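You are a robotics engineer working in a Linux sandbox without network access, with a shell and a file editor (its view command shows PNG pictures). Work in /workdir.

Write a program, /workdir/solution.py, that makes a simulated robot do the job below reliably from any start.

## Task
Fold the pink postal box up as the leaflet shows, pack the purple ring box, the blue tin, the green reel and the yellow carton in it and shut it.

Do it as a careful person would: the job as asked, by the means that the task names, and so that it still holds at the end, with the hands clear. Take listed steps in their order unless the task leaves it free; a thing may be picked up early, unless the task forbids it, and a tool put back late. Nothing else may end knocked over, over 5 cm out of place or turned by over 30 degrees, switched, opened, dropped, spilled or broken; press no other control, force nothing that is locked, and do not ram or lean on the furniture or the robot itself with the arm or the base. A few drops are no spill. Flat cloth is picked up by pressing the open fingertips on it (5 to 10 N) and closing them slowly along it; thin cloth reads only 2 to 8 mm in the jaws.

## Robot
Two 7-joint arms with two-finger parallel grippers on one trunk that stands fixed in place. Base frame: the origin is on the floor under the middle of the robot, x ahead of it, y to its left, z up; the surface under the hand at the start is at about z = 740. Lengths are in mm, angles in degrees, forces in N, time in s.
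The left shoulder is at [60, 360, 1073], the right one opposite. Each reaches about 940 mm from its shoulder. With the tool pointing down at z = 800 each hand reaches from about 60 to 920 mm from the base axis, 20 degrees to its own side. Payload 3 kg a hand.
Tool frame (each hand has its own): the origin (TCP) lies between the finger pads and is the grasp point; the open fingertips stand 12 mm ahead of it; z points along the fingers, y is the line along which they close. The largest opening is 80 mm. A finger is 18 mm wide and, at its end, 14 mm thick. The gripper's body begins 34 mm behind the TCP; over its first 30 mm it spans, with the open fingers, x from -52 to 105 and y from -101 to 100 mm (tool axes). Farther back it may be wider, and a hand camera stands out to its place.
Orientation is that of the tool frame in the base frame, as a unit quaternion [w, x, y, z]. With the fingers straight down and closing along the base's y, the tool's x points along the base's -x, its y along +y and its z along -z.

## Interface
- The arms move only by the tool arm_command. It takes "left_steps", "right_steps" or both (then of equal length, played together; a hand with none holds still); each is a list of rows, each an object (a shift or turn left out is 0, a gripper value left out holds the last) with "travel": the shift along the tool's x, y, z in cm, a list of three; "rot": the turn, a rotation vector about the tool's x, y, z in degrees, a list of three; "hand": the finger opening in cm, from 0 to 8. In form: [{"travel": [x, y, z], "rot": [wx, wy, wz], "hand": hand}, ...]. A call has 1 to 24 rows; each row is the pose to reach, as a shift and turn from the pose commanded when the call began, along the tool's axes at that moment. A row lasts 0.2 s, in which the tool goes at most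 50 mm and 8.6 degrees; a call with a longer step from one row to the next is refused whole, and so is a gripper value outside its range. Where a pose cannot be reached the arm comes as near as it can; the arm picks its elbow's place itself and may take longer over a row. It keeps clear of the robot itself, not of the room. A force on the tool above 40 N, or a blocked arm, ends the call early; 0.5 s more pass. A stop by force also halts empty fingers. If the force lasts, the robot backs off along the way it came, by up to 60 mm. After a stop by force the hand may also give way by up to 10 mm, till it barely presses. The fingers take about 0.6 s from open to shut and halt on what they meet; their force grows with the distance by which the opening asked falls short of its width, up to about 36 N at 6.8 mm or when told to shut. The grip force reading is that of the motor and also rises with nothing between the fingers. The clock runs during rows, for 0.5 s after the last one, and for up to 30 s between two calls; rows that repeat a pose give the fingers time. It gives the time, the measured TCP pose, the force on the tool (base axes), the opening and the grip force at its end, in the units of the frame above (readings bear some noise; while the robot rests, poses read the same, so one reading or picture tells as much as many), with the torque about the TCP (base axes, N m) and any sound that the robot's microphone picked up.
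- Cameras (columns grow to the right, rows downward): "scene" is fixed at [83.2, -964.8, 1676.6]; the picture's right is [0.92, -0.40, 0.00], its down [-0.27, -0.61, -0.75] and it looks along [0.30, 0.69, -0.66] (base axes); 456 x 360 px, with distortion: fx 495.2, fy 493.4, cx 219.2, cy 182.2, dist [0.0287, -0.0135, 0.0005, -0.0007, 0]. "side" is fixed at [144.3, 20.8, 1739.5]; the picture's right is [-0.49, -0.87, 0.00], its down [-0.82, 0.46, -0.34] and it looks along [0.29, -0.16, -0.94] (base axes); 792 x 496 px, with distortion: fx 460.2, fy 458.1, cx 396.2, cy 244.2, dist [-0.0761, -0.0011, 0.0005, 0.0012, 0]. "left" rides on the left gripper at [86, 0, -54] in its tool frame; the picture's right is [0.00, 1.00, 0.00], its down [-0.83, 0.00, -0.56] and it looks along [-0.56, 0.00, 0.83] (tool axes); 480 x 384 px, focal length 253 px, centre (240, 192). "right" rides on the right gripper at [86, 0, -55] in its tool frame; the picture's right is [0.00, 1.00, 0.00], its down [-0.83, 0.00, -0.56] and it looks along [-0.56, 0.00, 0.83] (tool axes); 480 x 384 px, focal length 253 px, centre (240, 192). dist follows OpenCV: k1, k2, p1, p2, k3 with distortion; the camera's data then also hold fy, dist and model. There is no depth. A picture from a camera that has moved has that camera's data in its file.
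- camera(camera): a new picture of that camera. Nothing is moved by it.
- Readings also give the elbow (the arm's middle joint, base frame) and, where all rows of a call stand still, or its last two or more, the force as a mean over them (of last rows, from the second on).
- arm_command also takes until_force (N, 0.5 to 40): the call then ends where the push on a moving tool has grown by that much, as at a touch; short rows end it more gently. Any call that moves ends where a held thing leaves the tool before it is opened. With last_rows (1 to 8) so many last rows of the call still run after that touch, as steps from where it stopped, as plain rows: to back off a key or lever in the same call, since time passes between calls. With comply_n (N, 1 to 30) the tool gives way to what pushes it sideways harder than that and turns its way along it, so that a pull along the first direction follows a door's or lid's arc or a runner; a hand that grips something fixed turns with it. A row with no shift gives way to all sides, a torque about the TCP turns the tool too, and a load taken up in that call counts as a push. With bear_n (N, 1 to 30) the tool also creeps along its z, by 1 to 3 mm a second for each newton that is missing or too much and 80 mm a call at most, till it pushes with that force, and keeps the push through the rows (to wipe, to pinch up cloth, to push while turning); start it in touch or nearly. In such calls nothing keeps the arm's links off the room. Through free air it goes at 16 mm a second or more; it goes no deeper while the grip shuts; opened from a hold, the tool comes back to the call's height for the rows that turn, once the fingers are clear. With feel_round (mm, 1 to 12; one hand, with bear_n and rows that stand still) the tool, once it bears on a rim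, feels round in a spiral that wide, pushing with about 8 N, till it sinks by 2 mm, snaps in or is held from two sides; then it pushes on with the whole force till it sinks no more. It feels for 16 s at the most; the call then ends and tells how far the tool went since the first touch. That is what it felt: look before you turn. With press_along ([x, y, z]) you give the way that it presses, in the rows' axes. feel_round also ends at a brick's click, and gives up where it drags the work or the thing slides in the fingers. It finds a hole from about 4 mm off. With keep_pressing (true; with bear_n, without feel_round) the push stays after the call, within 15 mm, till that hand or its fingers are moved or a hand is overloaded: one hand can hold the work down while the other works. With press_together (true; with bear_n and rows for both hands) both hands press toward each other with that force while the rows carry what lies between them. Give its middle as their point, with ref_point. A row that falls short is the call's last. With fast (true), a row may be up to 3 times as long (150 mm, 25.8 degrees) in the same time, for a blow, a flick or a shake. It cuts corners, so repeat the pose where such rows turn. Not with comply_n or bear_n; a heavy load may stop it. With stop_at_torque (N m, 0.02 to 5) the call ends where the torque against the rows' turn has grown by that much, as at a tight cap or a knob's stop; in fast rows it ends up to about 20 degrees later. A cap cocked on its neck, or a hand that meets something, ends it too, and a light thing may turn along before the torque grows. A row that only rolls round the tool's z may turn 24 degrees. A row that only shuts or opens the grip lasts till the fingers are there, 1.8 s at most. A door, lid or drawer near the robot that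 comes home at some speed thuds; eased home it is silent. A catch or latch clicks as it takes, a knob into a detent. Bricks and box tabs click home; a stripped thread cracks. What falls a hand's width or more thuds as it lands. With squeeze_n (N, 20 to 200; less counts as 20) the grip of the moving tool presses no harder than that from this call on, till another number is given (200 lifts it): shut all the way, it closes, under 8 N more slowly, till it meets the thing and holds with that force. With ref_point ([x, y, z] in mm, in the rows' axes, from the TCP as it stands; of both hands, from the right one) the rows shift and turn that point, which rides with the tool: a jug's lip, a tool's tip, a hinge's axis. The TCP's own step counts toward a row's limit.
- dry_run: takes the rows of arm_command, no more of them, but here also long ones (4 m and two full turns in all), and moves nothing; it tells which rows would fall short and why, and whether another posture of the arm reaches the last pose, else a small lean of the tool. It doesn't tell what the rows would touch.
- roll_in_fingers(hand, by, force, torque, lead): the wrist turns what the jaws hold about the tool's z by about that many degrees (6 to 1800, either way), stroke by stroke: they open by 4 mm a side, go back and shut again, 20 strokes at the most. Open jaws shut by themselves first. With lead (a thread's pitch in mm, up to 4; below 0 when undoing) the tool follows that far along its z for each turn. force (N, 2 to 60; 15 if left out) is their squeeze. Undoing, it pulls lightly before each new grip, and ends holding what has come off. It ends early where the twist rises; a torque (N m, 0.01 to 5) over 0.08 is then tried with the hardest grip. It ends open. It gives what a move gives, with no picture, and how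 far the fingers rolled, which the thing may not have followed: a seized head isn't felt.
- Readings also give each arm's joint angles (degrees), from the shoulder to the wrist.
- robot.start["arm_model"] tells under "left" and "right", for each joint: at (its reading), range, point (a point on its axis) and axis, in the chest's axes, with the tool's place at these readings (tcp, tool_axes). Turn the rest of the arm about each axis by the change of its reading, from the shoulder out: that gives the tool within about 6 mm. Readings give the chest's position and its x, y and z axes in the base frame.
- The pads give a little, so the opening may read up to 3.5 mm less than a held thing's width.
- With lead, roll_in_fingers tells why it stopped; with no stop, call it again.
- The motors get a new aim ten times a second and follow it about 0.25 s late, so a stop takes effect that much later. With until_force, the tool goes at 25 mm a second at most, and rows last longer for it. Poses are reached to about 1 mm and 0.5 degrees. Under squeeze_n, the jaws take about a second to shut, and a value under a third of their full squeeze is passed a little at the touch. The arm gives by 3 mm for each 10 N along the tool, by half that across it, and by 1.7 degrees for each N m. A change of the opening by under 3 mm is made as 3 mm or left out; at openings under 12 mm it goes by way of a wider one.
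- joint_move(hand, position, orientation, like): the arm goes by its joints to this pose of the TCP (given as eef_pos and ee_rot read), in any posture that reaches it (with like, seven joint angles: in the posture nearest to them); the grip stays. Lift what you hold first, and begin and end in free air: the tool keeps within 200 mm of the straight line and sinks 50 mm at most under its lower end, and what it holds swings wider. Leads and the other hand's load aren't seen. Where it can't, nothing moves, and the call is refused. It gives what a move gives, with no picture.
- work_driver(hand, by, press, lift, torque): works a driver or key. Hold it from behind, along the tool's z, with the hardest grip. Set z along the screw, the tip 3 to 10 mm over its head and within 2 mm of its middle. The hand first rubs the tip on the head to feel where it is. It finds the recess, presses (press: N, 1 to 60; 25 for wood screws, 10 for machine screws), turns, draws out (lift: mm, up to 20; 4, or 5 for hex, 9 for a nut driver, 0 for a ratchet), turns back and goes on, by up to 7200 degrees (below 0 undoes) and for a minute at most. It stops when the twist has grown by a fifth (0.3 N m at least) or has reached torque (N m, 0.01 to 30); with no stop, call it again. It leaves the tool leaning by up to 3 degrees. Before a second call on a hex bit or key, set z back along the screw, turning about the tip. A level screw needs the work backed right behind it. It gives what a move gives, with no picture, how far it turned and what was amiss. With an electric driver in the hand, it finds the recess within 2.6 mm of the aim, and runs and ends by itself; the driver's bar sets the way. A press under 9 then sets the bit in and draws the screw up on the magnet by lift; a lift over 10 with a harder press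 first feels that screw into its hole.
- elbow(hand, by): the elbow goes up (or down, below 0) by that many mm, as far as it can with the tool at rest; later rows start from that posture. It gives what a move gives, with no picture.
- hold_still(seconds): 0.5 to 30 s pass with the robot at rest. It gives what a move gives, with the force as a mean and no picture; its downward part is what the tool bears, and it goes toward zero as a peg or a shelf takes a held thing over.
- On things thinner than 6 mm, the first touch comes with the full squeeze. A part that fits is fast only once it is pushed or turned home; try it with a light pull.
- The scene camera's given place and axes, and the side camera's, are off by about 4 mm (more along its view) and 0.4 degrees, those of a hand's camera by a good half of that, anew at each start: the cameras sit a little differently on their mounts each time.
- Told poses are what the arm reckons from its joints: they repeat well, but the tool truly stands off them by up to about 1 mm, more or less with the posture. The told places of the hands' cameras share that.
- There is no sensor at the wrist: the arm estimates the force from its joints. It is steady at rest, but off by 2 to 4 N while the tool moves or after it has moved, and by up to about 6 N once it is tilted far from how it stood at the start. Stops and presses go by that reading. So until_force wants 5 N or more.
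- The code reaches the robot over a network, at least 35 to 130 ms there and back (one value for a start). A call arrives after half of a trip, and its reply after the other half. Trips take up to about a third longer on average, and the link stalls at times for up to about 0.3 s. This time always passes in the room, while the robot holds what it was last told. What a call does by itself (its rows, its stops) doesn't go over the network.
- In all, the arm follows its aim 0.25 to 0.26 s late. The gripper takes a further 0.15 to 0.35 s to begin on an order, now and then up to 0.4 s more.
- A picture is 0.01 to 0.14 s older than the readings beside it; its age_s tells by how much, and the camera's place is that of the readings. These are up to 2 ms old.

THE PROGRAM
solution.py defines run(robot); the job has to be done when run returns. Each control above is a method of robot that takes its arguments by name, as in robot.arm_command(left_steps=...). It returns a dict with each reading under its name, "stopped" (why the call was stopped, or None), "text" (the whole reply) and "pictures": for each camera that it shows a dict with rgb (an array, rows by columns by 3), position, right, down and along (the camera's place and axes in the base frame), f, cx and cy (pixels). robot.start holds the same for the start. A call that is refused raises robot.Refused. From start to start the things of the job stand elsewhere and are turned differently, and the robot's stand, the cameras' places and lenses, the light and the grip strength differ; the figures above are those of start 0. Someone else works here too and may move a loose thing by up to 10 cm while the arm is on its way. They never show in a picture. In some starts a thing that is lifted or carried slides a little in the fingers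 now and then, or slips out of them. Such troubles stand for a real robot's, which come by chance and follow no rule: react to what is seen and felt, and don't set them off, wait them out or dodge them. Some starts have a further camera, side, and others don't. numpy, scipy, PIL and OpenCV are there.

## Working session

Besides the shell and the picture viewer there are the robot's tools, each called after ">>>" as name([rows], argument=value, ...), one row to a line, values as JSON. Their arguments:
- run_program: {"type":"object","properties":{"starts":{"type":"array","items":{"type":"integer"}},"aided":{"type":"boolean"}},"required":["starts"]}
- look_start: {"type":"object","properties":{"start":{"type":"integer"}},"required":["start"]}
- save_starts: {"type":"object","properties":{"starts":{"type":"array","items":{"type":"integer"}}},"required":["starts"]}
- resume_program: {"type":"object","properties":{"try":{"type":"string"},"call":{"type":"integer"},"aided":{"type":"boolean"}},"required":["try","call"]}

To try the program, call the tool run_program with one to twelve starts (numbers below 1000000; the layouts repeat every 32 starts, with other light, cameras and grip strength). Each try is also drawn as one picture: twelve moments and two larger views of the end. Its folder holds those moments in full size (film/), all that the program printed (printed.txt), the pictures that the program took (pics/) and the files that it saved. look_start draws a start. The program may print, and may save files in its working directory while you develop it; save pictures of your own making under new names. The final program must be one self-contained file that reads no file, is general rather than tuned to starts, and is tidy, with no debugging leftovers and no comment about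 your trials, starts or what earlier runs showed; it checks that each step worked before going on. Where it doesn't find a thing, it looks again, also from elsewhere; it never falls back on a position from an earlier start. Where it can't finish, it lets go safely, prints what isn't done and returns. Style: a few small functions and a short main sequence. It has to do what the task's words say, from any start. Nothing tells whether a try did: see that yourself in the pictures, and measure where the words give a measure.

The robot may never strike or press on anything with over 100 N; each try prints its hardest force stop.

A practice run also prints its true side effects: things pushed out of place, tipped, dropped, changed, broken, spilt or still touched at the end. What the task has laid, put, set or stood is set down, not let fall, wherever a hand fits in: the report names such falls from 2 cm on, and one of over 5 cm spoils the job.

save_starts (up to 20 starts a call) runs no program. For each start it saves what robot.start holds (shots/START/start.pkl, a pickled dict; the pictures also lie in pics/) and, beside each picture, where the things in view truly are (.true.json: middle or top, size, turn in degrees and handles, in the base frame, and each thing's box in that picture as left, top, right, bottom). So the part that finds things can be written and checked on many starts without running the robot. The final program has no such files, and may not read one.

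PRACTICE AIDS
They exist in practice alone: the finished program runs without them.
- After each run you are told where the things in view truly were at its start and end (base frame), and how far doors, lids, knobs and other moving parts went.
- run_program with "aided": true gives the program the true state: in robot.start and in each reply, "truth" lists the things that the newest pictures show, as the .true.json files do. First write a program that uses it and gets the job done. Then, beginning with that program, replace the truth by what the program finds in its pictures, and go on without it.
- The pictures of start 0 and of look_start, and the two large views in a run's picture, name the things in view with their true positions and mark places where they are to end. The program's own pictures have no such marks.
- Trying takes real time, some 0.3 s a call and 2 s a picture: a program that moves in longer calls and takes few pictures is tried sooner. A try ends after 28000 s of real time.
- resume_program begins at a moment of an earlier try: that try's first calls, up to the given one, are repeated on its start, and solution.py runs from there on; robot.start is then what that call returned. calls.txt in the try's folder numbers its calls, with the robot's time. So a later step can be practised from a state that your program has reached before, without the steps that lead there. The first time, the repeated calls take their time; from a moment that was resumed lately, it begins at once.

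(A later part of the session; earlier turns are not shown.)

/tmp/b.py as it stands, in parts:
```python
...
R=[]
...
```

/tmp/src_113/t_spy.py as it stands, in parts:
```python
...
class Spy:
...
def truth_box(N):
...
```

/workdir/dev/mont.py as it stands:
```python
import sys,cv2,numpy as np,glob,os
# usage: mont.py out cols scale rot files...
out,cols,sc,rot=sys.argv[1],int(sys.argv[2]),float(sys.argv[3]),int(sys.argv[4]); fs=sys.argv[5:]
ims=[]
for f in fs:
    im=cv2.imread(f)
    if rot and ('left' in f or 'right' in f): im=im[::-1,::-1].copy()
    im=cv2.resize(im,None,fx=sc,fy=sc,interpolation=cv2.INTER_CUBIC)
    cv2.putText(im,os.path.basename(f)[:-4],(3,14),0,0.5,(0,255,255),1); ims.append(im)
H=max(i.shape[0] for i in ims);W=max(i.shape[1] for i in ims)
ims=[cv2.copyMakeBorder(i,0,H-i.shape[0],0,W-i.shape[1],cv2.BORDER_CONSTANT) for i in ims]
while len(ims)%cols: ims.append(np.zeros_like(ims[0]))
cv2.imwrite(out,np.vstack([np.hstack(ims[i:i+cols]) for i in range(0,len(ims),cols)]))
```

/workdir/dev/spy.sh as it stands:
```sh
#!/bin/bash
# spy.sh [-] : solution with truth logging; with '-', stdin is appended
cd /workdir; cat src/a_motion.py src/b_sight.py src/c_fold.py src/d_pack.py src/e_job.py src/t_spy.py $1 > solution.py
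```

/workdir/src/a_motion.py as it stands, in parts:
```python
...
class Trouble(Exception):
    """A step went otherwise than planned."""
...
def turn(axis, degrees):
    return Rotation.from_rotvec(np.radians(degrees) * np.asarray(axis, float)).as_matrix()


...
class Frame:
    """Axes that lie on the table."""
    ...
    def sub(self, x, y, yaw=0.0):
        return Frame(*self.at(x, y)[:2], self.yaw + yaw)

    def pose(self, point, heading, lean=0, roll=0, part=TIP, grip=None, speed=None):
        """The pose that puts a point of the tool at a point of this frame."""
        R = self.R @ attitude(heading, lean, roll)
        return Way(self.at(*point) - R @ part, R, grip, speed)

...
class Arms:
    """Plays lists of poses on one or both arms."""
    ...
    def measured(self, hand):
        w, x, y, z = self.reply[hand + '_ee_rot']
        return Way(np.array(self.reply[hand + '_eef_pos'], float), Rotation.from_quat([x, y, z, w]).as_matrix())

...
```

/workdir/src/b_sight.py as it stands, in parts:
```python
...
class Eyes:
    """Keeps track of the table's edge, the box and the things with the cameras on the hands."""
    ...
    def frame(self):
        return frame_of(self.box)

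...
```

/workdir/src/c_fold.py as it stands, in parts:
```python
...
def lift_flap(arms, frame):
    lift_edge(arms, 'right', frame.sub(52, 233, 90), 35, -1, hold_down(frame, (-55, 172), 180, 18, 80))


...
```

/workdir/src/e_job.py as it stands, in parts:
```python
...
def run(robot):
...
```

>>> run_program(starts=[1000,1001,1002,1003,1004,1005,1006,1007])

```text
start 1000: the program ran to its end; ended at 936 s after 361 calls; force stops 0; side effects: none; picture: runs/114_start1000/film.png
truly, at the start (base frame, mm): pink postal box middle [585.0, -9.0, 741.0], turned -73.0 degrees; purple ring box middle [489.0, 214.0, 755.0], turned 134.0 degrees; pink postal box inside top [587.0, -8.0, 743.0], turned -73.0 degrees; blue tin middle [615.0, 203.0, 751.0], turned 9.0 degrees; green reel middle [533.0, -274.0, 750.0], turned -80.0 degrees; yellow carton middle [623.0, -383.0, 751.0], turned 135.0 degrees; pink postal box left side middle [551.0, 104.0, 741.0], turned to 0.0 degrees (shut 90.0, open 0.0); pink postal box left back ear middle [635.0, 130.0, 741.0], turned to 0.0 degrees (shut 90.0, open 0.0); pink postal box left front ear middle [464.0, 78.0, 741.0], turned to -0.0 degrees (shut 90.0, open 0.0); pink postal box left lid wing middle [720.0, 145.0, 741.0], turned to 0.0 degrees (shut 90.0, open 0.0); pink postal box back wall middle [670.0, 17.0, 741.0], turned to -0.0 degrees (shut 90.0, open 0.0); pink postal box right side middle [620.0, -122.0, 741.0], turned to 0.0 degrees (shut 90.0, open 0.0); pink postal box right front ear middle [533.0, -148.0, 741.0], turned to -0.0 degrees (shut 90.0, open 0.0); pink postal box front wall middle [501.0, -34.0, 741.0], turned to -0.0 degrees (shut 90.0, open 0.0); pink postal box wall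 top middle [477.0, -42.0, 741.0], turned to -0.0 degrees (shut 90.0, open 0.0); pink postal box lid middle [749.0, 41.0, 741.0], turned to -0.0 degrees (shut 90.0, open 0.0)
truly, at the end (base frame, mm): pink postal box middle [516.0, -42.0, 741.0], turned 0.0 degrees; purple ring box middle [480.0, -8.0, 758.0], turned -91.0 degrees; pink postal box inside top [516.0, -40.0, 743.0], turned 0.0 degrees; blue tin middle [481.0, -59.0, 754.0], turned 121.0 degrees; green reel middle [555.0, -13.0, 753.0], turned -13.0 degrees; yellow carton middle [552.0, -58.0, 754.0], turned 179.0 degrees; pink postal box wall top middle [516.0, -105.0, 785.0], turned to 89.7 degrees (shut 90.0, open 0.0); pink postal box left front ear middle [446.0, -105.0, 763.0], turned to 89.5 degrees (shut 90.0, open 0.0); pink postal box left back ear middle [444.0, 22.0, 763.0], turned to 89.3 degrees (shut 90.0, open 0.0); pink postal box front wall middle [516.0, -109.0, 763.0], turned to 89.3 degrees (shut 90.0, open 0.0); pink postal box back wall middle [517.0, 26.0, 763.0], turned to 87.1 degrees (shut 90.0, open 0.0); pink postal box lid flap middle [516.0, -97.0, 766.0], turned to 85.8 degrees (shut 90.0, open 0.0); pink postal box inner wall middle [516.0, -101.0, 763.0], turned to 89.4 degrees (shut 90.0, open 0.0); pink postal box lid middle [516.0, -35.0, 784.0], turned to 93.7 degrees (shut 90.0, open 0.0); pink postal box left lid wing middle [425.0, -36.0, 768.0], turned to 91.6 degrees (shut 90.0, open 0.0); pink postal box right front ear middle [585.0, -106.0, 763.0], turned to 89.5 degrees (shut 90.0, open 0.0)
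truly, parts that move: pink postal box left side turns from 90 (shut) to 0 (open) degrees: 0 at the start, 0 to 131 on the way, 89.9 at the end; pink postal box left back ear turns from 90 (shut) to 0 (open) degrees: 0 at the start, 0 to 153.4 on the way, 89.3 at the end; pink postal box left front ear turns from 90 (shut) to 0 (open) degrees: -0 at the start, -0 to 153.2 on the way, 89.5 at the end; pink postal box left lid wing turns from 90 (shut) to 0 (open) degrees: 0 at the start, 0 to 163.8 on the way, 91.6 at the end; pink postal box back wall turns from 90 (shut) to 0 (open) degrees: -0 at the start, -0.1 to 90.6 on the way, 87.1 at the end; pink postal box right side turns from 90 (shut) to 0 (open) degrees: 0 at the start, 0 to 132.4 on the way, 89.2 at the end; pink postal box right front ear turns from 90 (shut) to 0 (open) degrees: -0 at the start, -0 to 153.5 on the way, 89.5 at the end; pink postal box front wall turns from 90 (shut) to 0 (open) degrees: -0 at the start, -0 to 91.7 on the way, 89.3 at the end
The box is folded, packed and shut.

start 1001: the program ran to its end; ended at 1035 s after 402 calls; force stops 0; side effects: none; picture: runs/114_start1001/film.png
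truly, at the start (base frame, mm): pink postal box middle [645.0, -126.0, 741.0], turned -112.0 degrees; purple ring box middle [767.0, 63.0, 755.0], turned 1.0 degrees; pink postal box inside top [647.0, -127.0, 743.0], turned -112.0 degrees; blue tin middle [644.0, 134.0, 751.0], turned 7.0 degrees; green reel middle [572.0, -339.0, 750.0], turned -70.0 degrees; yellow carton middle [775.0, -372.0, 751.0], turned 71.0 degrees; pink postal box left front ear middle [604.0, 17.0, 741.0], turned to -0.0 degrees (shut 90.0, open 0.0); pink postal box left side middle [688.0, -16.0, 741.0], turned to 0.0 degrees (shut 90.0, open 0.0); pink postal box right front ear middle [518.0, -203.0, 741.0], turned to -0.0 degrees (shut 90.0, open 0.0); pink postal box left back ear middle [770.0, -49.0, 741.0], turned to 0.0 degrees (shut 90.0, open 0.0); pink postal box right side middle [602.0, -236.0, 741.0], turned to 0.0 degrees (shut 90.0, open 0.0); pink postal box front wall middle [563.0, -94.0, 741.0], turned to -0.0 degrees (shut 90.0, open 0.0); pink postal box wall top middle [540.0, -85.0, 741.0], turned to -0.0 degrees (shut 90.0, open 0.0); pink postal box inner wall middle [517.0, -76.0, 741.0], turned to 0.0 degrees (shut 90.0, open 0.0); pink postal box left lid wing middle [847.0, -89.0, 741.0], turned to 0.0 degrees (shut 90.0, open 0.0); pink postal box right back ear middle [683.0, -268.0, 741.0], turned to 0.0 degrees (shut 90.0, open 0.0)
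truly, at the end (base frame, mm): pink postal box middle [573.0, -40.0, 741.0], turned 0.0 degrees; purple ring box middle [537.0, -8.0, 758.0], turned 91.0 degrees; pink postal box inside top [573.0, -38.0, 743.0], turned 0.0 degrees; blue tin middle [538.0, -56.0, 754.0], turned 135.0 degrees; green reel middle [613.0, -11.0, 753.0], turned -35.0 degrees; yellow carton middle [611.0, -56.0, 754.0], turned -180.0 degrees; pink postal box wall top middle [573.0, -103.0, 785.0], turned to 88.6 degrees (shut 90.0, open 0.0); pink postal box left front ear middle [504.0, -104.0, 763.0], turned to 89.5 degrees (shut 90.0, open 0.0); pink postal box left back ear middle [500.0, 23.0, 763.0], turned to 89.3 degrees (shut 90.0, open 0.0); pink postal box front wall middle [573.0, -107.0, 763.0], turned to 89.3 degrees (shut 90.0, open 0.0); pink postal box back wall middle [573.0, 28.0, 763.0], turned to 87.1 degrees (shut 90.0, open 0.0); pink postal box lid flap middle [573.0, -95.0, 766.0], turned to 85.9 degrees (shut 90.0, open 0.0); pink postal box inner wall middle [573.0, -99.0, 764.0], turned to 90.4 degrees (shut 90.0, open 0.0); pink postal box lid middle [573.0, -33.0, 784.0], turned to 93.6 degrees (shut 90.0, open 0.0); pink postal box left lid wing middle [482.0, -36.0, 768.0], turned to 91.9 degrees (shut 90.0, open 0.0); pink postal box right front ear middle [643.0, -103.0, 763.0], turned to 89.5 degrees (shut 90.0, open 0.0)
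truly, parts that move: pink postal box left front ear turns from 90 (shut) to 0 (open) degrees: -0 at the start, -0 to 155.5 on the way, 89.5 at the end; pink postal box left side turns from 90 (shut) to 0 (open) degrees: 0 at the start, 0 to 133.2 on the way, 89.7 at the end; pink postal box right front ear turns from 90 (shut) to 0 (open) degrees: -0 at the start, -0 to 151.9 on the way, 89.5 at the end; pink postal box left back ear turns from 90 (shut) to 0 (open) degrees: 0 at the start, 0 to 151.7 on the way, 89.3 at the end; pink postal box right side turns from 90 (shut) to 0 (open) degrees: 0 at the start, 0 to 129.1 on the way, 89.2 at the end; pink postal box front wall turns from 90 (shut) to 0 (open) degrees: -0 at the start, -0 to 91.6 on the way, 89.3 at the end; pink postal box wall top turns from 90 (shut) to 0 (open) degrees: -0 at the start, -0 to 89.5 on the way, 88.6 at the end; pink postal box inner wall turns from 90 (shut) to 0 (open) degrees: 0 at the start, 0 to 109.1 on the way, 90.4 at the end
Drawing back: a finger landed on something
Drawing back: stopped in row 11 (right hand): the held thing left the tool; the commanded pose is now the measured one
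The box is folded, packed and shut.

start 1002: the program ran to its end; ended at 933 s after 356 calls; force stops 0; side effects: none; picture: runs/114_start1002/film.png
truly, at the start (base frame, mm): pink postal box middle [528.0, 72.0, 741.0], turned -89.0 degrees; purple ring box middle [607.0, 267.0, 755.0], turned 31.0 degrees; pink postal box inside top [530.0, 72.0, 743.0], turned -89.0 degrees; blue tin middle [440.0, 408.0, 751.0], turned 144.0 degrees; green reel middle [603.0, -119.0, 750.0], turned -63.0 degrees; yellow carton middle [423.0, -202.0, 751.0], turned 22.0 degrees; pink postal box left side middle [526.0, 190.0, 741.0], turned to 0.0 degrees (shut 90.0, open 0.0); pink postal box left back ear middle [614.0, 192.0, 741.0], turned to 0.0 degrees (shut 90.0, open 0.0); pink postal box left front ear middle [436.0, 189.0, 741.0], turned to -0.0 degrees (shut 90.0, open 0.0); pink postal box left lid wing middle [700.0, 183.0, 741.0], turned to 0.0 degrees (shut 90.0, open 0.0); pink postal box right side middle [530.0, -46.0, 741.0], turned to 0.0 degrees (shut 90.0, open 0.0); pink postal box right back ear middle [618.0, -44.0, 741.0], turned to 0.0 degrees (shut 90.0, open 0.0); pink postal box right front ear middle [440.0, -47.0, 741.0], turned to -0.0 degrees (shut 90.0, open 0.0); pink postal box back wall middle [617.0, 74.0, 741.0], turned to -0.0 degrees (shut 90.0, open 0.0); pink postal box front wall middle [440.0, 71.0, 741.0], turned to -0.0 degrees (shut 90.0, open 0.0); pink postal box right lid wing middle [704.0, -33.0, 741.0], turned to 0.0 degrees (shut 90.0, open 0.0)
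truly, at the end (base frame, mm): pink postal box middle [495.0, -41.0, 741.0], turned -1.0 degrees; pink postal box inside top [495.0, -39.0, 743.0], turned -1.0 degrees; blue tin middle [457.0, -54.0, 754.0], turned -117.0 degrees; green reel middle [531.0, -11.0, 753.0], turned -3.0 degrees; yellow carton middle [529.0, -57.0, 754.0], turned 178.0 degrees; pink postal box wall top middle [494.0, -104.0, 785.0], turned to 90.0 degrees (shut 90.0, open 0.0); pink postal box left front ear middle [425.0, -104.0, 763.0], turned to 89.5 degrees (shut 90.0, open 0.0); pink postal box left back ear middle [423.0, 23.0, 763.0], turned to 89.3 degrees (shut 90.0, open 0.0); pink postal box front wall middle [494.0, -108.0, 763.0], turned to 89.3 degrees (shut 90.0, open 0.0); pink postal box inner wall middle [494.0, -101.0, 763.0], turned to 89.1 degrees (shut 90.0, open 0.0); pink postal box back wall middle [496.0, 27.0, 763.0], turned to 87.1 degrees (shut 90.0, open 0.0); pink postal box lid flap middle [494.0, -96.0, 765.0], turned to 85.4 degrees (shut 90.0, open 0.0); pink postal box lid middle [495.0, -34.0, 783.0], turned to 94.1 degrees (shut 90.0, open 0.0); pink postal box right front ear middle [564.0, -105.0, 763.0], turned to 89.5 degrees (shut 90.0, open 0.0); pink postal box left lid wing middle [404.0, -35.0, 767.0], turned to 91.9 degrees (shut 90.0, open 0.0); pink postal box right back ear middle [568.0, 22.0, 763.0], turned to 89.3 degrees (shut 90.0, open 0.0)
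truly, parts that move: pink postal box left side turns from 90 (shut) to 0 (open) degrees: 0 at the start, 0 to 131 on the way, 89.8 at the end; pink postal box left back ear turns from 90 (shut) to 0 (open) degrees: 0 at the start, 0 to 152.9 on the way, 89.3 at the end; pink postal box left front ear turns from 90 (shut) to 0 (open) degrees: -0 at the start, -0 to 152.3 on the way, 89.5 at the end; pink postal box left lid wing turns from 90 (shut) to 0 (open) degrees: 0 at the start, 0 to 164.4 on the way, 91.9 at the end; pink postal box right side turns from 90 (shut) to 0 (open) degrees: 0 at the start, 0 to 132.7 on the way, 89.3 at the end; pink postal box right back ear turns from 90 (shut) to 0 (open) degrees: 0 at the start, 0 to 151.7 on the way, 89.3 at the end; pink postal box right front ear turns from 90 (shut) to 0 (open) degrees: -0 at the start, -0 to 153.6 on the way, 89.5 at the end; pink postal box back wall turns from 90 (shut) to 0 (open) degrees: -0 at the start, -0.2 to 90.6 on the way, 87.1 at the end
The box is folded, packed and shut.

start 1003: the program ran to its end; ended at 1137 s after 451 calls; force stops 0; side effects: none; picture: runs/114_start1003/film.png
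truly, at the start (base frame, mm): pink postal box middle [491.0, 171.0, 741.0], turned 90.0 degrees; purple ring box middle [351.0, 405.0, 755.0], turned 161.0 degrees; pink postal box inside top [489.0, 171.0, 743.0], turned 90.0 degrees; blue tin middle [525.0, 491.0, 751.0], turned 15.0 degrees; green reel middle [632.0, -110.0, 750.0], turned 13.0 degrees; yellow carton middle [722.0, 53.0, 751.0], turned -151.0 degrees; pink postal box right back ear middle [403.0, 289.0, 741.0], turned to 0.0 degrees (shut 90.0, open 0.0); pink postal box right side middle [491.0, 289.0, 741.0], turned to 0.0 degrees (shut 90.0, open 0.0); pink postal box right lid wing middle [317.0, 279.0, 741.0], turned to 0.0 degrees (shut 90.0, open 0.0); pink postal box right front ear middle [581.0, 289.0, 741.0], turned to -0.0 degrees (shut 90.0, open 0.0); pink postal box left side middle [491.0, 53.0, 741.0], turned to 0.0 degrees (shut 90.0, open 0.0); pink postal box left back ear middle [403.0, 53.0, 741.0], turned to 0.0 degrees (shut 90.0, open 0.0); pink postal box left front ear middle [581.0, 53.0, 741.0], turned to -0.0 degrees (shut 90.0, open 0.0); pink postal box back wall middle [403.0, 171.0, 741.0], turned to -0.0 degrees (shut 90.0, open 0.0); pink postal box lid middle [320.0, 171.0, 741.0], turned to -0.0 degrees (shut 90.0, open 0.0); pink postal box left lid wing middle [317.0, 63.0, 741.0], turned to 0.0 degrees (shut 90.0, open 0.0)
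truly, at the end (base frame, mm): pink postal box middle [499.0, -41.0, 741.0], turned 0.0 degrees; pink postal box inside top [499.0, -39.0, 743.0], turned 0.0 degrees; green reel middle [536.0, -12.0, 753.0], turned 74.0 degrees; yellow carton middle [536.0, -59.0, 754.0], turned 180.0 degrees; pink postal box wall top middle [499.0, -104.0, 784.0], turned to 91.8 degrees (shut 90.0, open 0.0); pink postal box left front ear middle [429.0, -104.0, 763.0], turned to 89.5 degrees (shut 90.0, open 0.0); pink postal box left back ear middle [427.0, 23.0, 763.0], turned to 89.3 degrees (shut 90.0, open 0.0); pink postal box front wall middle [499.0, -108.0, 763.0], turned to 89.3 degrees (shut 90.0, open 0.0); pink postal box back wall middle [499.0, 27.0, 763.0], turned to 87.2 degrees (shut 90.0, open 0.0); pink postal box inner wall middle [499.0, -100.0, 763.0], turned to 87.3 degrees (shut 90.0, open 0.0); pink postal box lid flap middle [499.0, -96.0, 764.0], turned to 85.0 degrees (shut 90.0, open 0.0); pink postal box lid middle [499.0, -34.0, 783.0], turned to 94.5 degrees (shut 90.0, open 0.0); pink postal box left lid wing middle [408.0, -35.0, 767.0], turned to 93.1 degrees (shut 90.0, open 0.0); pink postal box right front ear middle [569.0, -104.0, 763.0], turned to 89.5 degrees (shut 90.0, open 0.0); pink postal box left side middle [403.0, -40.0, 763.0], turned to 89.7 degrees (shut 90.0, open 0.0); pink postal box right side middle [596.0, -41.0, 763.0], turned to 89.5 degrees (shut 90.0, open 0.0)
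truly, parts that move: pink postal box right back ear turns from 90 (shut) to 0 (open) degrees: 0 at the start, 0 to 152.7 on the way, 89.3 at the end; pink postal box right side turns from 90 (shut) to 0 (open) degrees: 0 at the start, 0 to 131.9 on the way, 89.5 at the end; pink postal box right lid wing turns from 90 (shut) to 0 (open) degrees: 0 at the start, 0 to 167 on the way, 93 at the end; pink postal box right front ear turns from 90 (shut) to 0 (open) degrees: -0 at the start, -0 to 154.2 on the way, 89.5 at the end; pink postal box left side turns from 90 (shut) to 0 (open) degrees: 0 at the start, 0 to 132.6 on the way, 89.7 at the end; pink postal box left back ear turns from 90 (shut) to 0 (open) degrees: 0 at the start, 0 to 153 on the way, 89.3 at the end; pink postal box left front ear turns from 90 (shut) to 0 (open) degrees: -0 at the start, -0 to 153.8 on the way, 89.5 at the end; pink postal box back wall turns from 90 (shut) to 0 (open) degrees: -0 at the start, -0 to 90.6 on the way, 87.2 at the end
Drawing back: stopped in row 12 (left hand): the arm was blocked (hand on something outside); the commanded pose is now the measured one
The box is folded, packed and shut.

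start 1004: the program ran to its end; ended at 983 s after 382 calls; force stops 0; side effects: none; picture: runs/114_start1004/film.png
truly, at the start (base frame, mm): pink postal box middle [640.0, -90.0, 741.0], turned -4.0 degrees; purple ring box middle [478.0, 301.0, 755.0], turned -153.0 degrees; pink postal box inside top [640.0, -88.0, 743.0], turned -4.0 degrees; blue tin middle [693.0, 337.0, 751.0], turned 70.0 degrees; green reel middle [488.0, -240.0, 750.0], turned -23.0 degrees; yellow carton middle [630.0, -319.0, 751.0], turned -155.0 degrees; pink postal box left front ear middle [516.0, -172.0, 741.0], turned to -0.0 degrees (shut 90.0, open 0.0); pink postal box left side middle [522.0, -82.0, 741.0], turned to 0.0 degrees (shut 90.0, open 0.0); pink postal box wall top middle [632.0, -203.0, 741.0], turned to -0.0 degrees (shut 90.0, open 0.0); pink postal box inner wall middle [630.0, -227.0, 741.0], turned to 0.0 degrees (shut 90.0, open 0.0); pink postal box front wall middle [634.0, -178.0, 741.0], turned to -0.0 degrees (shut 90.0, open 0.0); pink postal box left lid wing middle [544.0, 91.0, 741.0], turned to 0.0 degrees (shut 90.0, open 0.0); pink postal box left back ear middle [528.0, 6.0, 741.0], turned to 0.0 degrees (shut 90.0, open 0.0); pink postal box lid flap middle [657.0, 159.0, 741.0], turned to 0.0 degrees (shut 90.0, open 0.0); pink postal box lid middle [652.0, 81.0, 741.0], turned to -0.0 degrees (shut 90.0, open 0.0); pink postal box back wall middle [646.0, -2.0, 741.0], turned to -0.0 degrees (shut 90.0, open 0.0)
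truly, at the end (base frame, mm): pink postal box middle [513.0, -39.0, 741.0], turned 1.0 degrees; purple ring box middle [477.0, -7.0, 758.0], turned -89.0 degrees; pink postal box inside top [513.0, -37.0, 743.0], turned 1.0 degrees; blue tin middle [478.0, -57.0, 754.0], turned 171.0 degrees; green reel middle [549.0, -16.0, 753.0], turned 44.0 degrees; yellow carton middle [550.0, -59.0, 754.0], turned 0.0 degrees; pink postal box wall top middle [514.0, -102.0, 785.0], turned to 90.0 degrees (shut 90.0, open 0.0); pink postal box left front ear middle [444.0, -103.0, 763.0], turned to 89.5 degrees (shut 90.0, open 0.0); pink postal box left back ear middle [440.0, 24.0, 763.0], turned to 89.3 degrees (shut 90.0, open 0.0); pink postal box back wall middle [512.0, 29.0, 763.0], turned to 87.2 degrees (shut 90.0, open 0.0); pink postal box front wall middle [514.0, -106.0, 763.0], turned to 89.3 degrees (shut 90.0, open 0.0); pink postal box inner wall middle [514.0, -99.0, 763.0], turned to 89.1 degrees (shut 90.0, open 0.0); pink postal box lid flap middle [514.0, -94.0, 763.0], turned to 84.6 degrees (shut 90.0, open 0.0); pink postal box lid middle [513.0, -32.0, 782.0], turned to 94.9 degrees (shut 90.0, open 0.0); pink postal box left lid wing middle [422.0, -35.0, 766.0], turned to 92.1 degrees (shut 90.0, open 0.0); pink postal box right back ear middle [585.0, 25.0, 763.0], turned to 89.3 degrees (shut 90.0, open 0.0)
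truly, parts that move: pink postal box left front ear turns from 90 (shut) to 0 (open) degrees: -0 at the start, -0.6 to 152.7 on the way, 89.5 at the end; pink postal box left side turns from 90 (shut) to 0 (open) degrees: 0 at the start, 0 to 134.4 on the way, 89.6 at the end; pink postal box wall top turns from 90 (shut) to 0 (open) degrees: -0 at the start, -0 to 90.4 on the way, 90 at the end; pink postal box inner wall turns from 90 (shut) to 0 (open) degrees: 0 at the start, 0 to 109.3 on the way, 89.1 at the end; pink postal box front wall turns from 90 (shut) to 0 (open) degrees: -0 at the start, -0 to 91.7 on the way, 89.3 at the end; pink postal box left lid wing turns from 90 (shut) to 0 (open) degrees: 0 at the start, 0 to 164.9 on the way, 92.1 at the end; pink postal box left back ear turns from 90 (shut) to 0 (open) degrees: 0 at the start, -0.5 to 152.9 on the way, 89.3 at the end; pink postal box lid flap turns from 90 (shut) to 0 (open) degrees: 0 at the start, 0 to 118.9 on the way, 84.6 at the end
Drawing back: stopped in row 12 (right hand): the held thing left the tool; the commanded pose is now the measured one
Drawing back: stopped in row 13 (right hand): the held thing left the tool; the commanded pose is now the measured one
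The box is folded, packed and shut.

start 1005: the program ran to its end; ended at 1036 s after 400 calls; force stops 0; side effects: none; picture: runs/114_start1005/film.png
truly, at the start (base frame, mm): pink postal box middle [707.0, -173.0, 741.0], turned 49.0 degrees; purple ring box middle [695.0, 125.0, 755.0], turned 155.0 degrees; pink postal box inside top [705.0, -172.0, 743.0], turned 49.0 degrees; blue tin middle [719.0, 204.0, 751.0], turned 45.0 degrees; green reel middle [628.0, -411.0, 750.0], turned 49.0 degrees; yellow carton middle [539.0, -349.0, 751.0], turned 173.0 degrees; pink postal box right lid wing middle [645.0, 22.0, 741.0], turned to 0.0 degrees (shut 90.0, open 0.0); pink postal box lid flap middle [517.0, -10.0, 741.0], turned to 0.0 degrees (shut 90.0, open 0.0); pink postal box lid middle [577.0, -61.0, 741.0], turned to -0.0 degrees (shut 90.0, open 0.0); pink postal box right back ear middle [717.0, -26.0, 741.0], turned to 0.0 degrees (shut 90.0, open 0.0); pink postal box left side middle [629.0, -262.0, 741.0], turned to 0.0 degrees (shut 90.0, open 0.0); pink postal box left front ear middle [698.0, -321.0, 741.0], turned to -0.0 degrees (shut 90.0, open 0.0); pink postal box back wall middle [640.0, -115.0, 741.0], turned to -0.0 degrees (shut 90.0, open 0.0); pink postal box left back ear middle [563.0, -205.0, 741.0], turned to 0.0 degrees (shut 90.0, open 0.0); pink postal box left lid wing middle [504.0, -141.0, 741.0], turned to 0.0 degrees (shut 90.0, open 0.0); pink postal box right side middle [784.0, -83.0, 741.0], turned to 0.0 degrees (shut 90.0, open 0.0)
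truly, at the end (base frame, mm): pink postal box middle [572.0, -37.0, 741.0], turned 1.0 degrees; purple ring box middle [535.0, -4.0, 758.0], turned -179.0 degrees; pink postal box inside top [572.0, -36.0, 743.0], turned 1.0 degrees; blue tin middle [536.0, -57.0, 754.0], turned 161.0 degrees; green reel middle [610.0, -10.0, 753.0], turned 118.0 degrees; yellow carton middle [609.0, -54.0, 754.0], turned -179.0 degrees; pink postal box wall top middle [573.0, -101.0, 785.0], turned to 89.0 degrees (shut 90.0, open 0.0); pink postal box left front ear middle [504.0, -102.0, 763.0], turned to 89.5 degrees (shut 90.0, open 0.0); pink postal box left back ear middle [499.0, 25.0, 763.0], turned to 89.3 degrees (shut 90.0, open 0.0); pink postal box back wall middle [571.0, 30.0, 763.0], turned to 87.2 degrees (shut 90.0, open 0.0); pink postal box front wall middle [573.0, -104.0, 763.0], turned to 89.3 degrees (shut 90.0, open 0.0); pink postal box inner wall middle [573.0, -97.0, 764.0], turned to 90.0 degrees (shut 90.0, open 0.0); pink postal box lid flap middle [573.0, -93.0, 764.0], turned to 85.1 degrees (shut 90.0, open 0.0); pink postal box lid middle [572.0, -30.0, 783.0], turned to 94.4 degrees (shut 90.0, open 0.0); pink postal box left lid wing middle [481.0, -34.0, 767.0], turned to 91.6 degrees (shut 90.0, open 0.0); pink postal box right front ear middle [643.0, -100.0, 763.0], turned to 89.5 degrees (shut 90.0, open 0.0)
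truly, parts that move: pink postal box right lid wing turns from 90 (shut) to 0 (open) degrees: 0 at the start, 0 to 165.7 on the way, 92.2 at the end; pink postal box lid flap turns from 90 (shut) to 0 (open) degrees: 0 at the start, 0 to 115.4 on the way, 85.1 at the end; pink postal box lid turns from 90 (shut) to 0 (open) degrees: -0 at the start, -0.1 to 94.4 on the way, 94.4 at the end; pink postal box right back ear turns from 90 (shut) to 0 (open) degrees: 0 at the start, 0 to 153.7 on the way, 89.3 at the end; pink postal box left side turns from 90 (shut) to 0 (open) degrees: 0 at the start, 0 to 131.2 on the way, 89.8 at the end; pink postal box left front ear turns from 90 (shut) to 0 (open) degrees: -0 at the start, -0 to 153.4 on the way, 89.5 at the end; pink postal box back wall turns from 90 (shut) to 0 (open) degrees: -0 at the start, -0.2 to 90.6 on the way, 87.2 at the end; pink postal box left back ear turns from 90 (shut) to 0 (open) degrees: 0 at the start, 0 to 152.1 on the way, 89.3 at the end
Drawing back: stopped in row 10 (right hand): the held thing left the tool; the commanded pose is now the measured one
The box is folded, packed and shut.

start 1006: the program ran to its end; ended at 650 s after 260 calls; force stops 0; side effects: none; picture: runs/114_start1006/film.png
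truly, at the start (base frame, mm): pink postal box middle [600.0, -33.0, 741.0], turned -85.0 degrees; purple ring box middle [639.0, 249.0, 755.0], turned -45.0 degrees; pink postal box inside top [602.0, -32.0, 743.0], turned -85.0 degrees; blue tin middle [808.0, 219.0, 751.0], turned 43.0 degrees; green reel middle [537.0, -234.0, 750.0], turned 54.0 degrees; yellow carton middle [706.0, -257.0, 751.0], turned 175.0 degrees; pink postal box right front ear middle [521.0, -158.0, 741.0], turned to -0.0 degrees (shut 90.0, open 0.0); pink postal box right side middle [611.0, -150.0, 741.0], turned to 0.0 degrees (shut 90.0, open 0.0); pink postal box left back ear middle [676.0, 93.0, 741.0], turned to 0.0 degrees (shut 90.0, open 0.0); pink postal box left side middle [589.0, 85.0, 741.0], turned to 0.0 degrees (shut 90.0, open 0.0); pink postal box left lid wing middle [763.0, 91.0, 741.0], turned to 0.0 degrees (shut 90.0, open 0.0); pink postal box wall top middle [487.0, -43.0, 741.0], turned to -0.0 degrees (shut 90.0, open 0.0); pink postal box front wall middle [512.0, -41.0, 741.0], turned to -0.0 degrees (shut 90.0, open 0.0); pink postal box inner wall middle [463.0, -45.0, 741.0], turned to 0.0 degrees (shut 90.0, open 0.0); pink postal box left front ear middle [499.0, 77.0, 741.0], turned to -0.0 degrees (shut 90.0, open 0.0); pink postal box right back ear middle [698.0, -142.0, 741.0], turned to 0.0 degrees (shut 90.0, open 0.0)
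truly, at the end (base frame, mm): pink postal box middle [502.0, -19.0, 781.0], turned -96.0 degrees; purple ring box middle [571.0, 345.0, 755.0], turned 0.0 degrees; pink postal box inside top [505.0, -20.0, 781.0], turned -96.0 degrees; blue tin middle [669.0, 286.0, 751.0], turned 46.0 degrees; green reel middle [522.0, -426.0, 750.0], turned 40.0 degrees; yellow carton middle [671.0, -426.0, 751.0], turned -90.0 degrees; pink postal box left front ear middle [472.0, 54.0, 836.0], turned to 89.5 degrees (shut 90.0, open 0.0); pink postal box left side middle [525.0, 75.0, 799.0], turned to 90.0 degrees (shut 90.0, open 0.0); pink postal box wall top middle [477.0, -17.0, 854.0], turned to 90.2 degrees (shut 90.0, open 0.0); pink postal box right front ear middle [458.0, -85.0, 836.0], turned to 89.5 degrees (shut 90.0, open 0.0); pink postal box right side middle [505.0, -117.0, 799.0], turned to 89.2 degrees (shut 90.0, open 0.0); pink postal box front wall middle [462.0, -15.0, 838.0], turned to 89.3 degrees (shut 90.0, open 0.0); pink postal box inner wall middle [468.0, -16.0, 834.0], turned to 88.9 degrees (shut 90.0, open 0.0); pink postal box right back ear middle [559.0, -98.0, 761.0], turned to 88.1 degrees (shut 90.0, open 0.0); pink postal box left back ear middle [574.0, 46.0, 760.0], turned to 87.5 degrees (shut 90.0, open 0.0); pink postal box right lid wing middle [651.0, -143.0, 742.0], turned to 0.1 degrees (shut 90.0, open 0.0)
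truly, parts that move: pink postal box right front ear turns from 90 (shut) to 0 (open) degrees: -0 at the start, -0 to 153.7 on the way, 89.5 at the end; pink postal box right side turns from 90 (shut) to 0 (open) degrees: 0 at the start, 0 to 132.1 on the way, 89.2 at the end; pink postal box left back ear turns from 90 (shut) to 0 (open) degrees: 0 at the start, -0.2 to 152.7 on the way, 87.5 at the end; pink postal box left side turns from 90 (shut) to 0 (open) degrees: 0 at the start, 0 to 134.2 on the way, 90 at the end; pink postal box left lid wing turns from 90 (shut) to 0 (open) degrees: 0 at the start, 0 to 1.1 on the way, 1.1 at the end; pink postal box wall top turns from 90 (shut) to 0 (open) degrees: -0 at the start, -0 to 90.2 on the way, 90.2 at the end; pink postal box front wall turns from 90 (shut) to 0 (open) degrees: -0 at the start, -0 to 91.7 on the way, 89.3 at the end; pink postal box inner wall turns from 90 (shut) to 0 (open) degrees: 0 at the start, 0 to 100.8 on the way, 88.9 at the end
Drawing back: the thing is not in the fingers
Drawing back: stopped in row 15 (left hand): the arm was blocked (hand on something outside); the commanded pose is now the measured one
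Not done: fold the flap, fold the wings, pack the things, shut the lid (it is not right after 3 tries).

start 1007: the program ran to its end; ended at 933 s after 359 calls; force stops 0; side effects: none; picture: runs/114_start1007/film.png
truly, at the start (base frame, mm): pink postal box middle [538.0, -22.0, 741.0], turned -64.0 degrees; purple ring box middle [507.0, 201.0, 755.0], turned -56.0 degrees; pink postal box inside top [539.0, -21.0, 743.0], turned -64.0 degrees; blue tin middle [623.0, 259.0, 751.0], turned -65.0 degrees; green reel middle [559.0, -257.0, 750.0], turned -79.0 degrees; yellow carton middle [488.0, -427.0, 751.0], turned 118.0 degrees; pink postal box left lid wing middle [647.0, 152.0, 741.0], turned to 0.0 degrees (shut 90.0, open 0.0); pink postal box left back ear middle [565.0, 123.0, 741.0], turned to 0.0 degrees (shut 90.0, open 0.0); pink postal box right front ear middle [508.0, -167.0, 741.0], turned to -0.0 degrees (shut 90.0, open 0.0); pink postal box lid middle [692.0, 53.0, 741.0], turned to -0.0 degrees (shut 90.0, open 0.0); pink postal box lid flap middle [762.0, 88.0, 741.0], turned to 0.0 degrees (shut 90.0, open 0.0); pink postal box left side middle [486.0, 84.0, 741.0], turned to 0.0 degrees (shut 90.0, open 0.0); pink postal box right side middle [590.0, -128.0, 741.0], turned to 0.0 degrees (shut 90.0, open 0.0); pink postal box back wall middle [617.0, 17.0, 741.0], turned to -0.0 degrees (shut 90.0, open 0.0); pink postal box wall top middle [436.0, -71.0, 741.0], turned to -0.0 degrees (shut 90.0, open 0.0); pink postal box inner wall middle [414.0, -82.0, 741.0], turned to 0.0 degrees (shut 90.0, open 0.0)
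truly, at the end (base frame, mm): pink postal box middle [500.0, -39.0, 741.0], turned 1.0 degrees; purple ring box middle [464.0, -7.0, 758.0], turned 1.0 degrees; pink postal box inside top [500.0, -37.0, 743.0], turned 1.0 degrees; blue tin middle [464.0, -59.0, 754.0], turned 40.0 degrees; yellow carton middle [536.0, -54.0, 754.0], turned 180.0 degrees; pink postal box wall top middle [501.0, -102.0, 785.0], turned to 89.5 degrees (shut 90.0, open 0.0); pink postal box left front ear middle [431.0, -103.0, 763.0], turned to 89.5 degrees (shut 90.0, open 0.0); pink postal box left back ear middle [427.0, 24.0, 763.0], turned to 89.3 degrees (shut 90.0, open 0.0); pink postal box back wall middle [499.0, 29.0, 763.0], turned to 87.2 degrees (shut 90.0, open 0.0); pink postal box front wall middle [501.0, -106.0, 763.0], turned to 89.3 degrees (shut 90.0, open 0.0); pink postal box inner wall middle [501.0, -98.0, 763.0], turned to 89.5 degrees (shut 90.0, open 0.0); pink postal box lid flap middle [501.0, -94.0, 764.0], turned to 85.0 degrees (shut 90.0, open 0.0); pink postal box lid middle [500.0, -32.0, 783.0], turned to 94.5 degrees (shut 90.0, open 0.0); pink postal box left lid wing middle [409.0, -35.0, 767.0], turned to 93.7 degrees (shut 90.0, open 0.0); pink postal box right back ear middle [572.0, 26.0, 763.0], turned to 89.3 degrees (shut 90.0, open 0.0); pink postal box right front ear middle [570.0, -101.0, 763.0], turned to 89.5 degrees (shut 90.0, open 0.0)
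truly, parts that move: pink postal box left lid wing turns from 90 (shut) to 0 (open) degrees: 0 at the start, 0 to 167.4 on the way, 93.7 at the end; pink postal box left back ear turns from 90 (shut) to 0 (open) degrees: 0 at the start, 0 to 151.8 on the way, 89.3 at the end; pink postal box right front ear turns from 90 (shut) to 0 (open) degrees: -0 at the start, -0 to 152.1 on the way, 89.5 at the end; pink postal box lid turns from 90 (shut) to 0 (open) degrees: -0 at the start, -0 to 94.5 on the way, 94.5 at the end; pink postal box lid flap turns from 90 (shut) to 0 (open) degrees: 0 at the start, 0 to 121.7 on the way, 85 at the end; pink postal box left side turns from 90 (shut) to 0 (open) degrees: 0 at the start, 0 to 133 on the way, 89.9 at the end; pink postal box right side turns from 90 (shut) to 0 (open) degrees: 0 at the start, 0 to 133 on the way, 89.4 at the end; pink postal box back wall turns from 90 (shut) to 0 (open) degrees: -0 at the start, -0.1 to 90.6 on the way, 87.2 at the end
Drawing back: the thing is not in the fingers
The box is folded, packed and shut.
```

```bash
cd /workdir; ls runs/114_start1006 runs/114_start1006/film; ls runs/114_start1006/pics | grep png | tail -14; head -3 runs/114_start1006/calls.txt; sed -n '195,262p' runs/114_start1006/calls.txt | awk '{printf "%s:%s:%s ", $1,$2,substr($4,1,3)}'
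```

```text
runs/114_start1006:
calls.txt
film
film.png
pics
printed.txt
solution.py

runs/114_start1006/film:
00_0s.png
01_27s.png
02_58s.png
03_84s.png
04_110s.png
05_145s.png
06_202s.png
07_265s.png
08_339s.png
09_421s.png
10_552s.png
11_650s.png
216_left.png
217_right.png
222_left.png
223_right.png
248_left.png
249_right.png
268_left.png
269_right.png
279_left.png
280_right.png
293_left.png
294_right.png
305_left.png
306_right.png
1 2.4 s arm_command
2 2.5 s camera
3 2.5 s camera
195:486.9:arm 196:487.7:arm 197:488.7:arm 198:490.1:arm 199:491.4:arm 200:495.6:arm 201:498.8:arm 202:500.6:arm 203:502.0:arm 204:503.1:arm 205:505.3:arm 206:508.5:arm 207:508.6:cam 208:508.7:cam 209:512.9:arm 210:521.2:arm 211:522.7:arm 212:524.1:arm 213:526.5:arm 214:529.6:arm 215:533.2:hol 216:535.0:arm 217:542.9:arm 218:545.7:arm 219:547.8:arm 220:549.2:arm 221:552.0:arm 222:553.3:arm 223:555.7:joi 224:560.5:arm 225:560.5:cam 226:560.6:cam 227:568.8:arm 228:571.5:arm 229:575.5:arm 230:576.5:arm 231:577.8:arm 232:578.8:arm 233:580.3:arm 234:583.9:arm 235:584.0:cam 236:584.1:cam 237:585.6:arm 238:587.3:joi 239:595.1:arm 240:597.9:arm 241:603.8:arm 242:609.1:arm 243:610.9:arm 244:612.5:arm 245:613.7:arm 246:615.2:joi 247:618.4:arm 248:618.5:cam 249:618.6:cam 250:626.9:arm 251:629.6:arm 252:635.3:arm 253:640.7:arm 254:642.5:arm 255:644.0:arm 256:645.4:arm 257:647.0:joi 258:650.2:arm 259:650.2:cam 260:650.4:cam 
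```

View /workdir/runs/114_start1006/film.png

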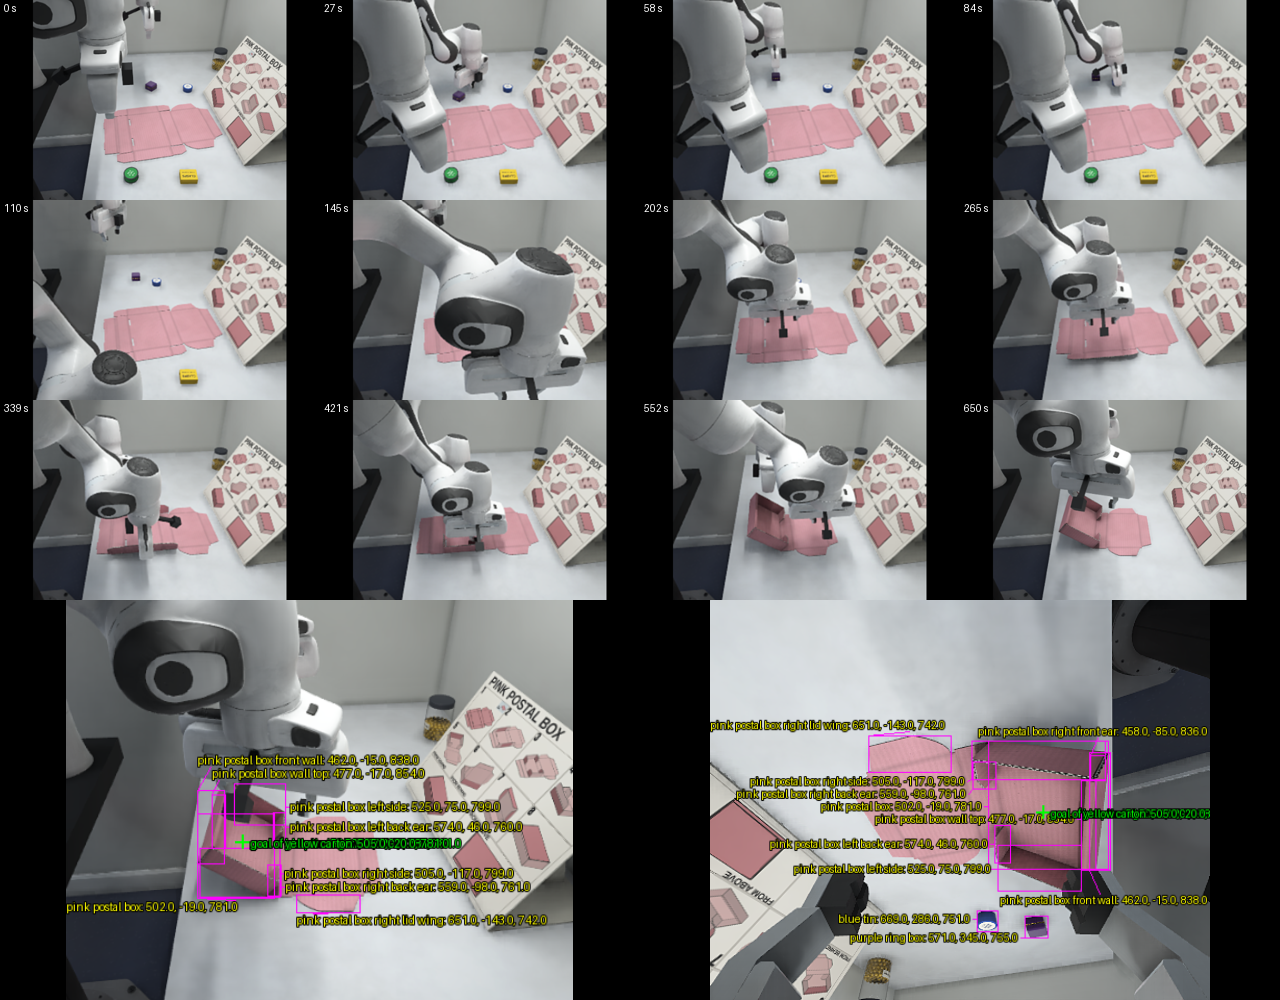

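```bash
cd /workdir && P=runs/114_start1006/pics; python dev/mont.py /tmp/m.png 4 0.7 0 $P/268_left.png $P/279_left.png $P/293_left.png $P/305_left.png $P/269_right.png $P/280_right.png $P/294_right.png $P/306_right.png; cat dev/replay.py | head -40; ls $P | grep png | tr '\n' ' '
```

```text
# replay.py runs... : item finding on recorded views with the current code
import sys,glob,pickle,re,os
exec(open('/workdir/dev/v.py').read().split('EDGE=')[0])
LONG={'ring box':'purple ring box','tin':'blue tin','reel':'green reel','carton':'yellow carton'}
def recorded(run):
    L=pickle.load(open(run+'/views.pkl','rb'))
    files=sorted(f for f in glob.glob(run+'/pics/*.png') if re.search(r'/\d+_(left|right)\.png',f) and not os.path.basename(f).startswith('000'))
    i=0
    for stack,n,hands,N,S in L:
        fs=files[i:i+len(hands)]; i+=len(hands)
        yield stack,n,fs,[View(load(f),S['mounts'][h]) for f,h in zip(fs,hands)],N,S
if __name__=='__main__':
  for run in sys.argv[1:]:
    out=[]; edge=None
    for stack,n,fs,V,N,S in recorded(run):
        if not('search' in stack or 'approach' in stack or len(V)==1): continue
        edge=S['edge'] or front_edge(V)
        for name,l in LONG.items():
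            c=sorted([c for v in V for c in find_thing(v,name,edge)],key=lambda c:c[1])
            if l not in N:
                if c and c[0][1]<3.5: out.append('#%d %s ghost %s m%.1f'%(n,name,c[0][0].origin[:2].round(),c[0][1]))
                continue
            bad=[x for x in c if np.linalg.norm(x[0].origin[:2]-N[l]['centre'][:2])>40]
            if bad and bad[0][1]<4.5: out.append('#%d %s wrong %s m%.1f (best %.1f)'%(n,name,bad[0][0].origin[:2].round(),bad[0][1],c[0][1]))
            if 'search' in stack and (not c or c[0][1]>3.5) and name in ('tin',) and run.endswith('46'): out.append('#%d %s miss'%(n,name))
    print(run,edge,'; '.join(out),flush=True)
000_left.png 000_right.png 000_scene.png 000_side.png 002_left.png 003_right.png 006_left.png 007_right.png 010_left.png 011_right.png 015_left.png 024_left.png 025_right.png 031_left.png 043_left.png 044_right.png 051_left.png 063_left.png 064_right.png 070_right.png 082_left.png 083_right.png 089_right.png 102_left.png 103_right.png 106_left.png 107_right.png 109_left.png 110_right.png 118_left.png 119_right.png 121_left.png 122_right.png 126_left.png 127_right.png 129_left.png 130_right.png 140_left.png 141_right.png 151_left.png 152_right.png 163_left.png 164_right.png 175_left.png 176_right.png 196_left.png 197_right.png 216_left.png 217_right.png 222_left.png 223_right.png 248_left.png 249_right.png 268_left.png 269_right.png 279_left.png 280_right.png 293_left.png 294_right.png 305_left.png 306_right.png 
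```

View /tmp/m.png

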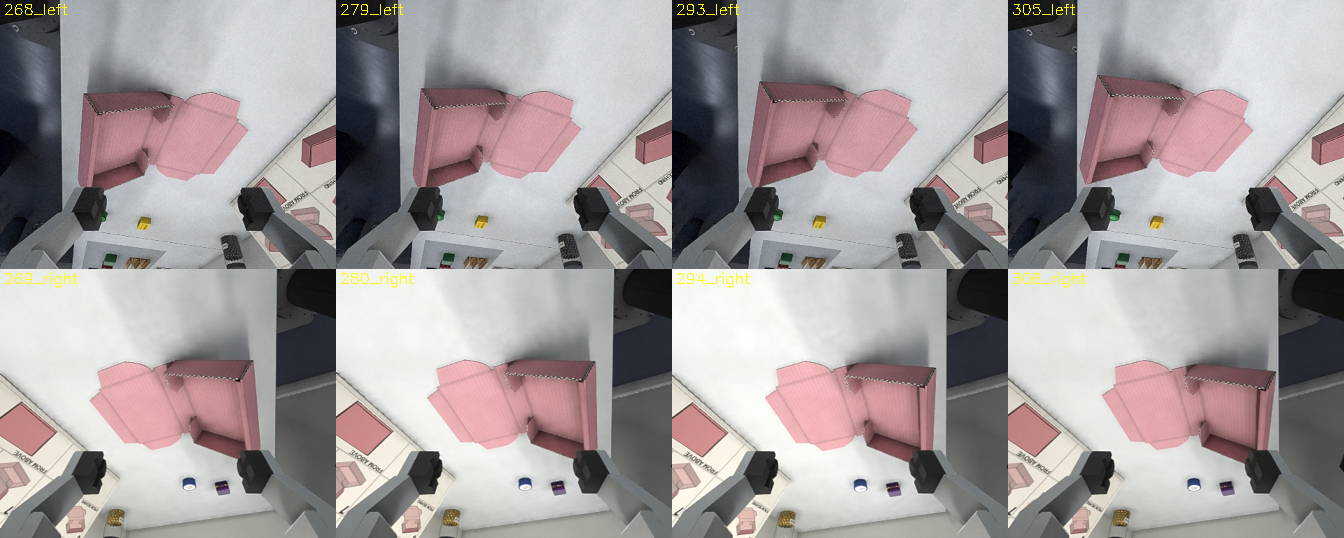

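```bash
cd /workdir && cat > dev/rs0.sh <<'E'
#!/bin/bash
# rs0.sh : spy build with arms only (no saved state); body from stdin
cd /workdir; ( cat dev/slow.txt; echo "def run(robot):"; echo "    arms=Arms(Spy(robot)); eyes=Eyes(arms)"; sed 's/^/    /' ) | bash dev/spy.sh -
E
bash dev/rs0.sh <<'E'
f0=Frame(0,0,0); h=f0.sub(52,233,90).pose((41.5,0,90),-90,0,3,(0,14,12))
m=arms.measured('right'); Rz=m.R@h.R.T; yaw=np.degrees(np.arctan2(Rz[1,0],Rz[0,0]))
o=m.p-turn(Z,yaw)@(h.p-f0.origin); frame=Frame(o[0],o[1],yaw)
def show(tag):
    r=arms.reply; arms.robot.camera(camera='right'); arms.robot.camera(camera='left'); t=truth_box(T)
    loc=lambda h:' '.join('%d'%round(v) for v in (np.array(r[h+'_eef_pos'])-frame.origin)@frame.R)
    F=lambda h:' '.join('%d'%round(v) for v in np.array(r[h+'_force'])@frame.R)
    print(tag,'R',loc('right'),'F',F('right'),'| L',loc('left'),'F',F('left'),'|',{k:round(t[k],1) for k in ('x','y','yaw','base','lid','flap') if k in t})
print(frame.origin,frame.yaw); show('start'); print(arms.reply['left_joint angles'],arms.reply['right_joint angles'],arms.reply['left_elbow'],arms.reply['right_elbow'])
mv=arms.move
def move(left=(),right=(),**o):
    lists = {h: w for h, w in (('left', left), ('right', right)) if len(w)}
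    rows=arms.rows([{h: w[min(i, len(w) - 1)] for h, w in lists.items()} for i in range(max(len(left), len(right)))])
    for i in range(0,min(len(rows),24),6):
        try: mv(**{h:[r[h] for r in rows[i:i+6]] for h in lists},**o)
        finally: show('%d/%d'%(min(i+6,len(rows)),len(rows)))
    if len(rows)>24: raise Trouble('enough')
arms.move=move; arms.travel=lambda **k:None
try: lift_flap(arms,frame)
except Trouble as t: print(t)
E
```

```text
(no output)
```

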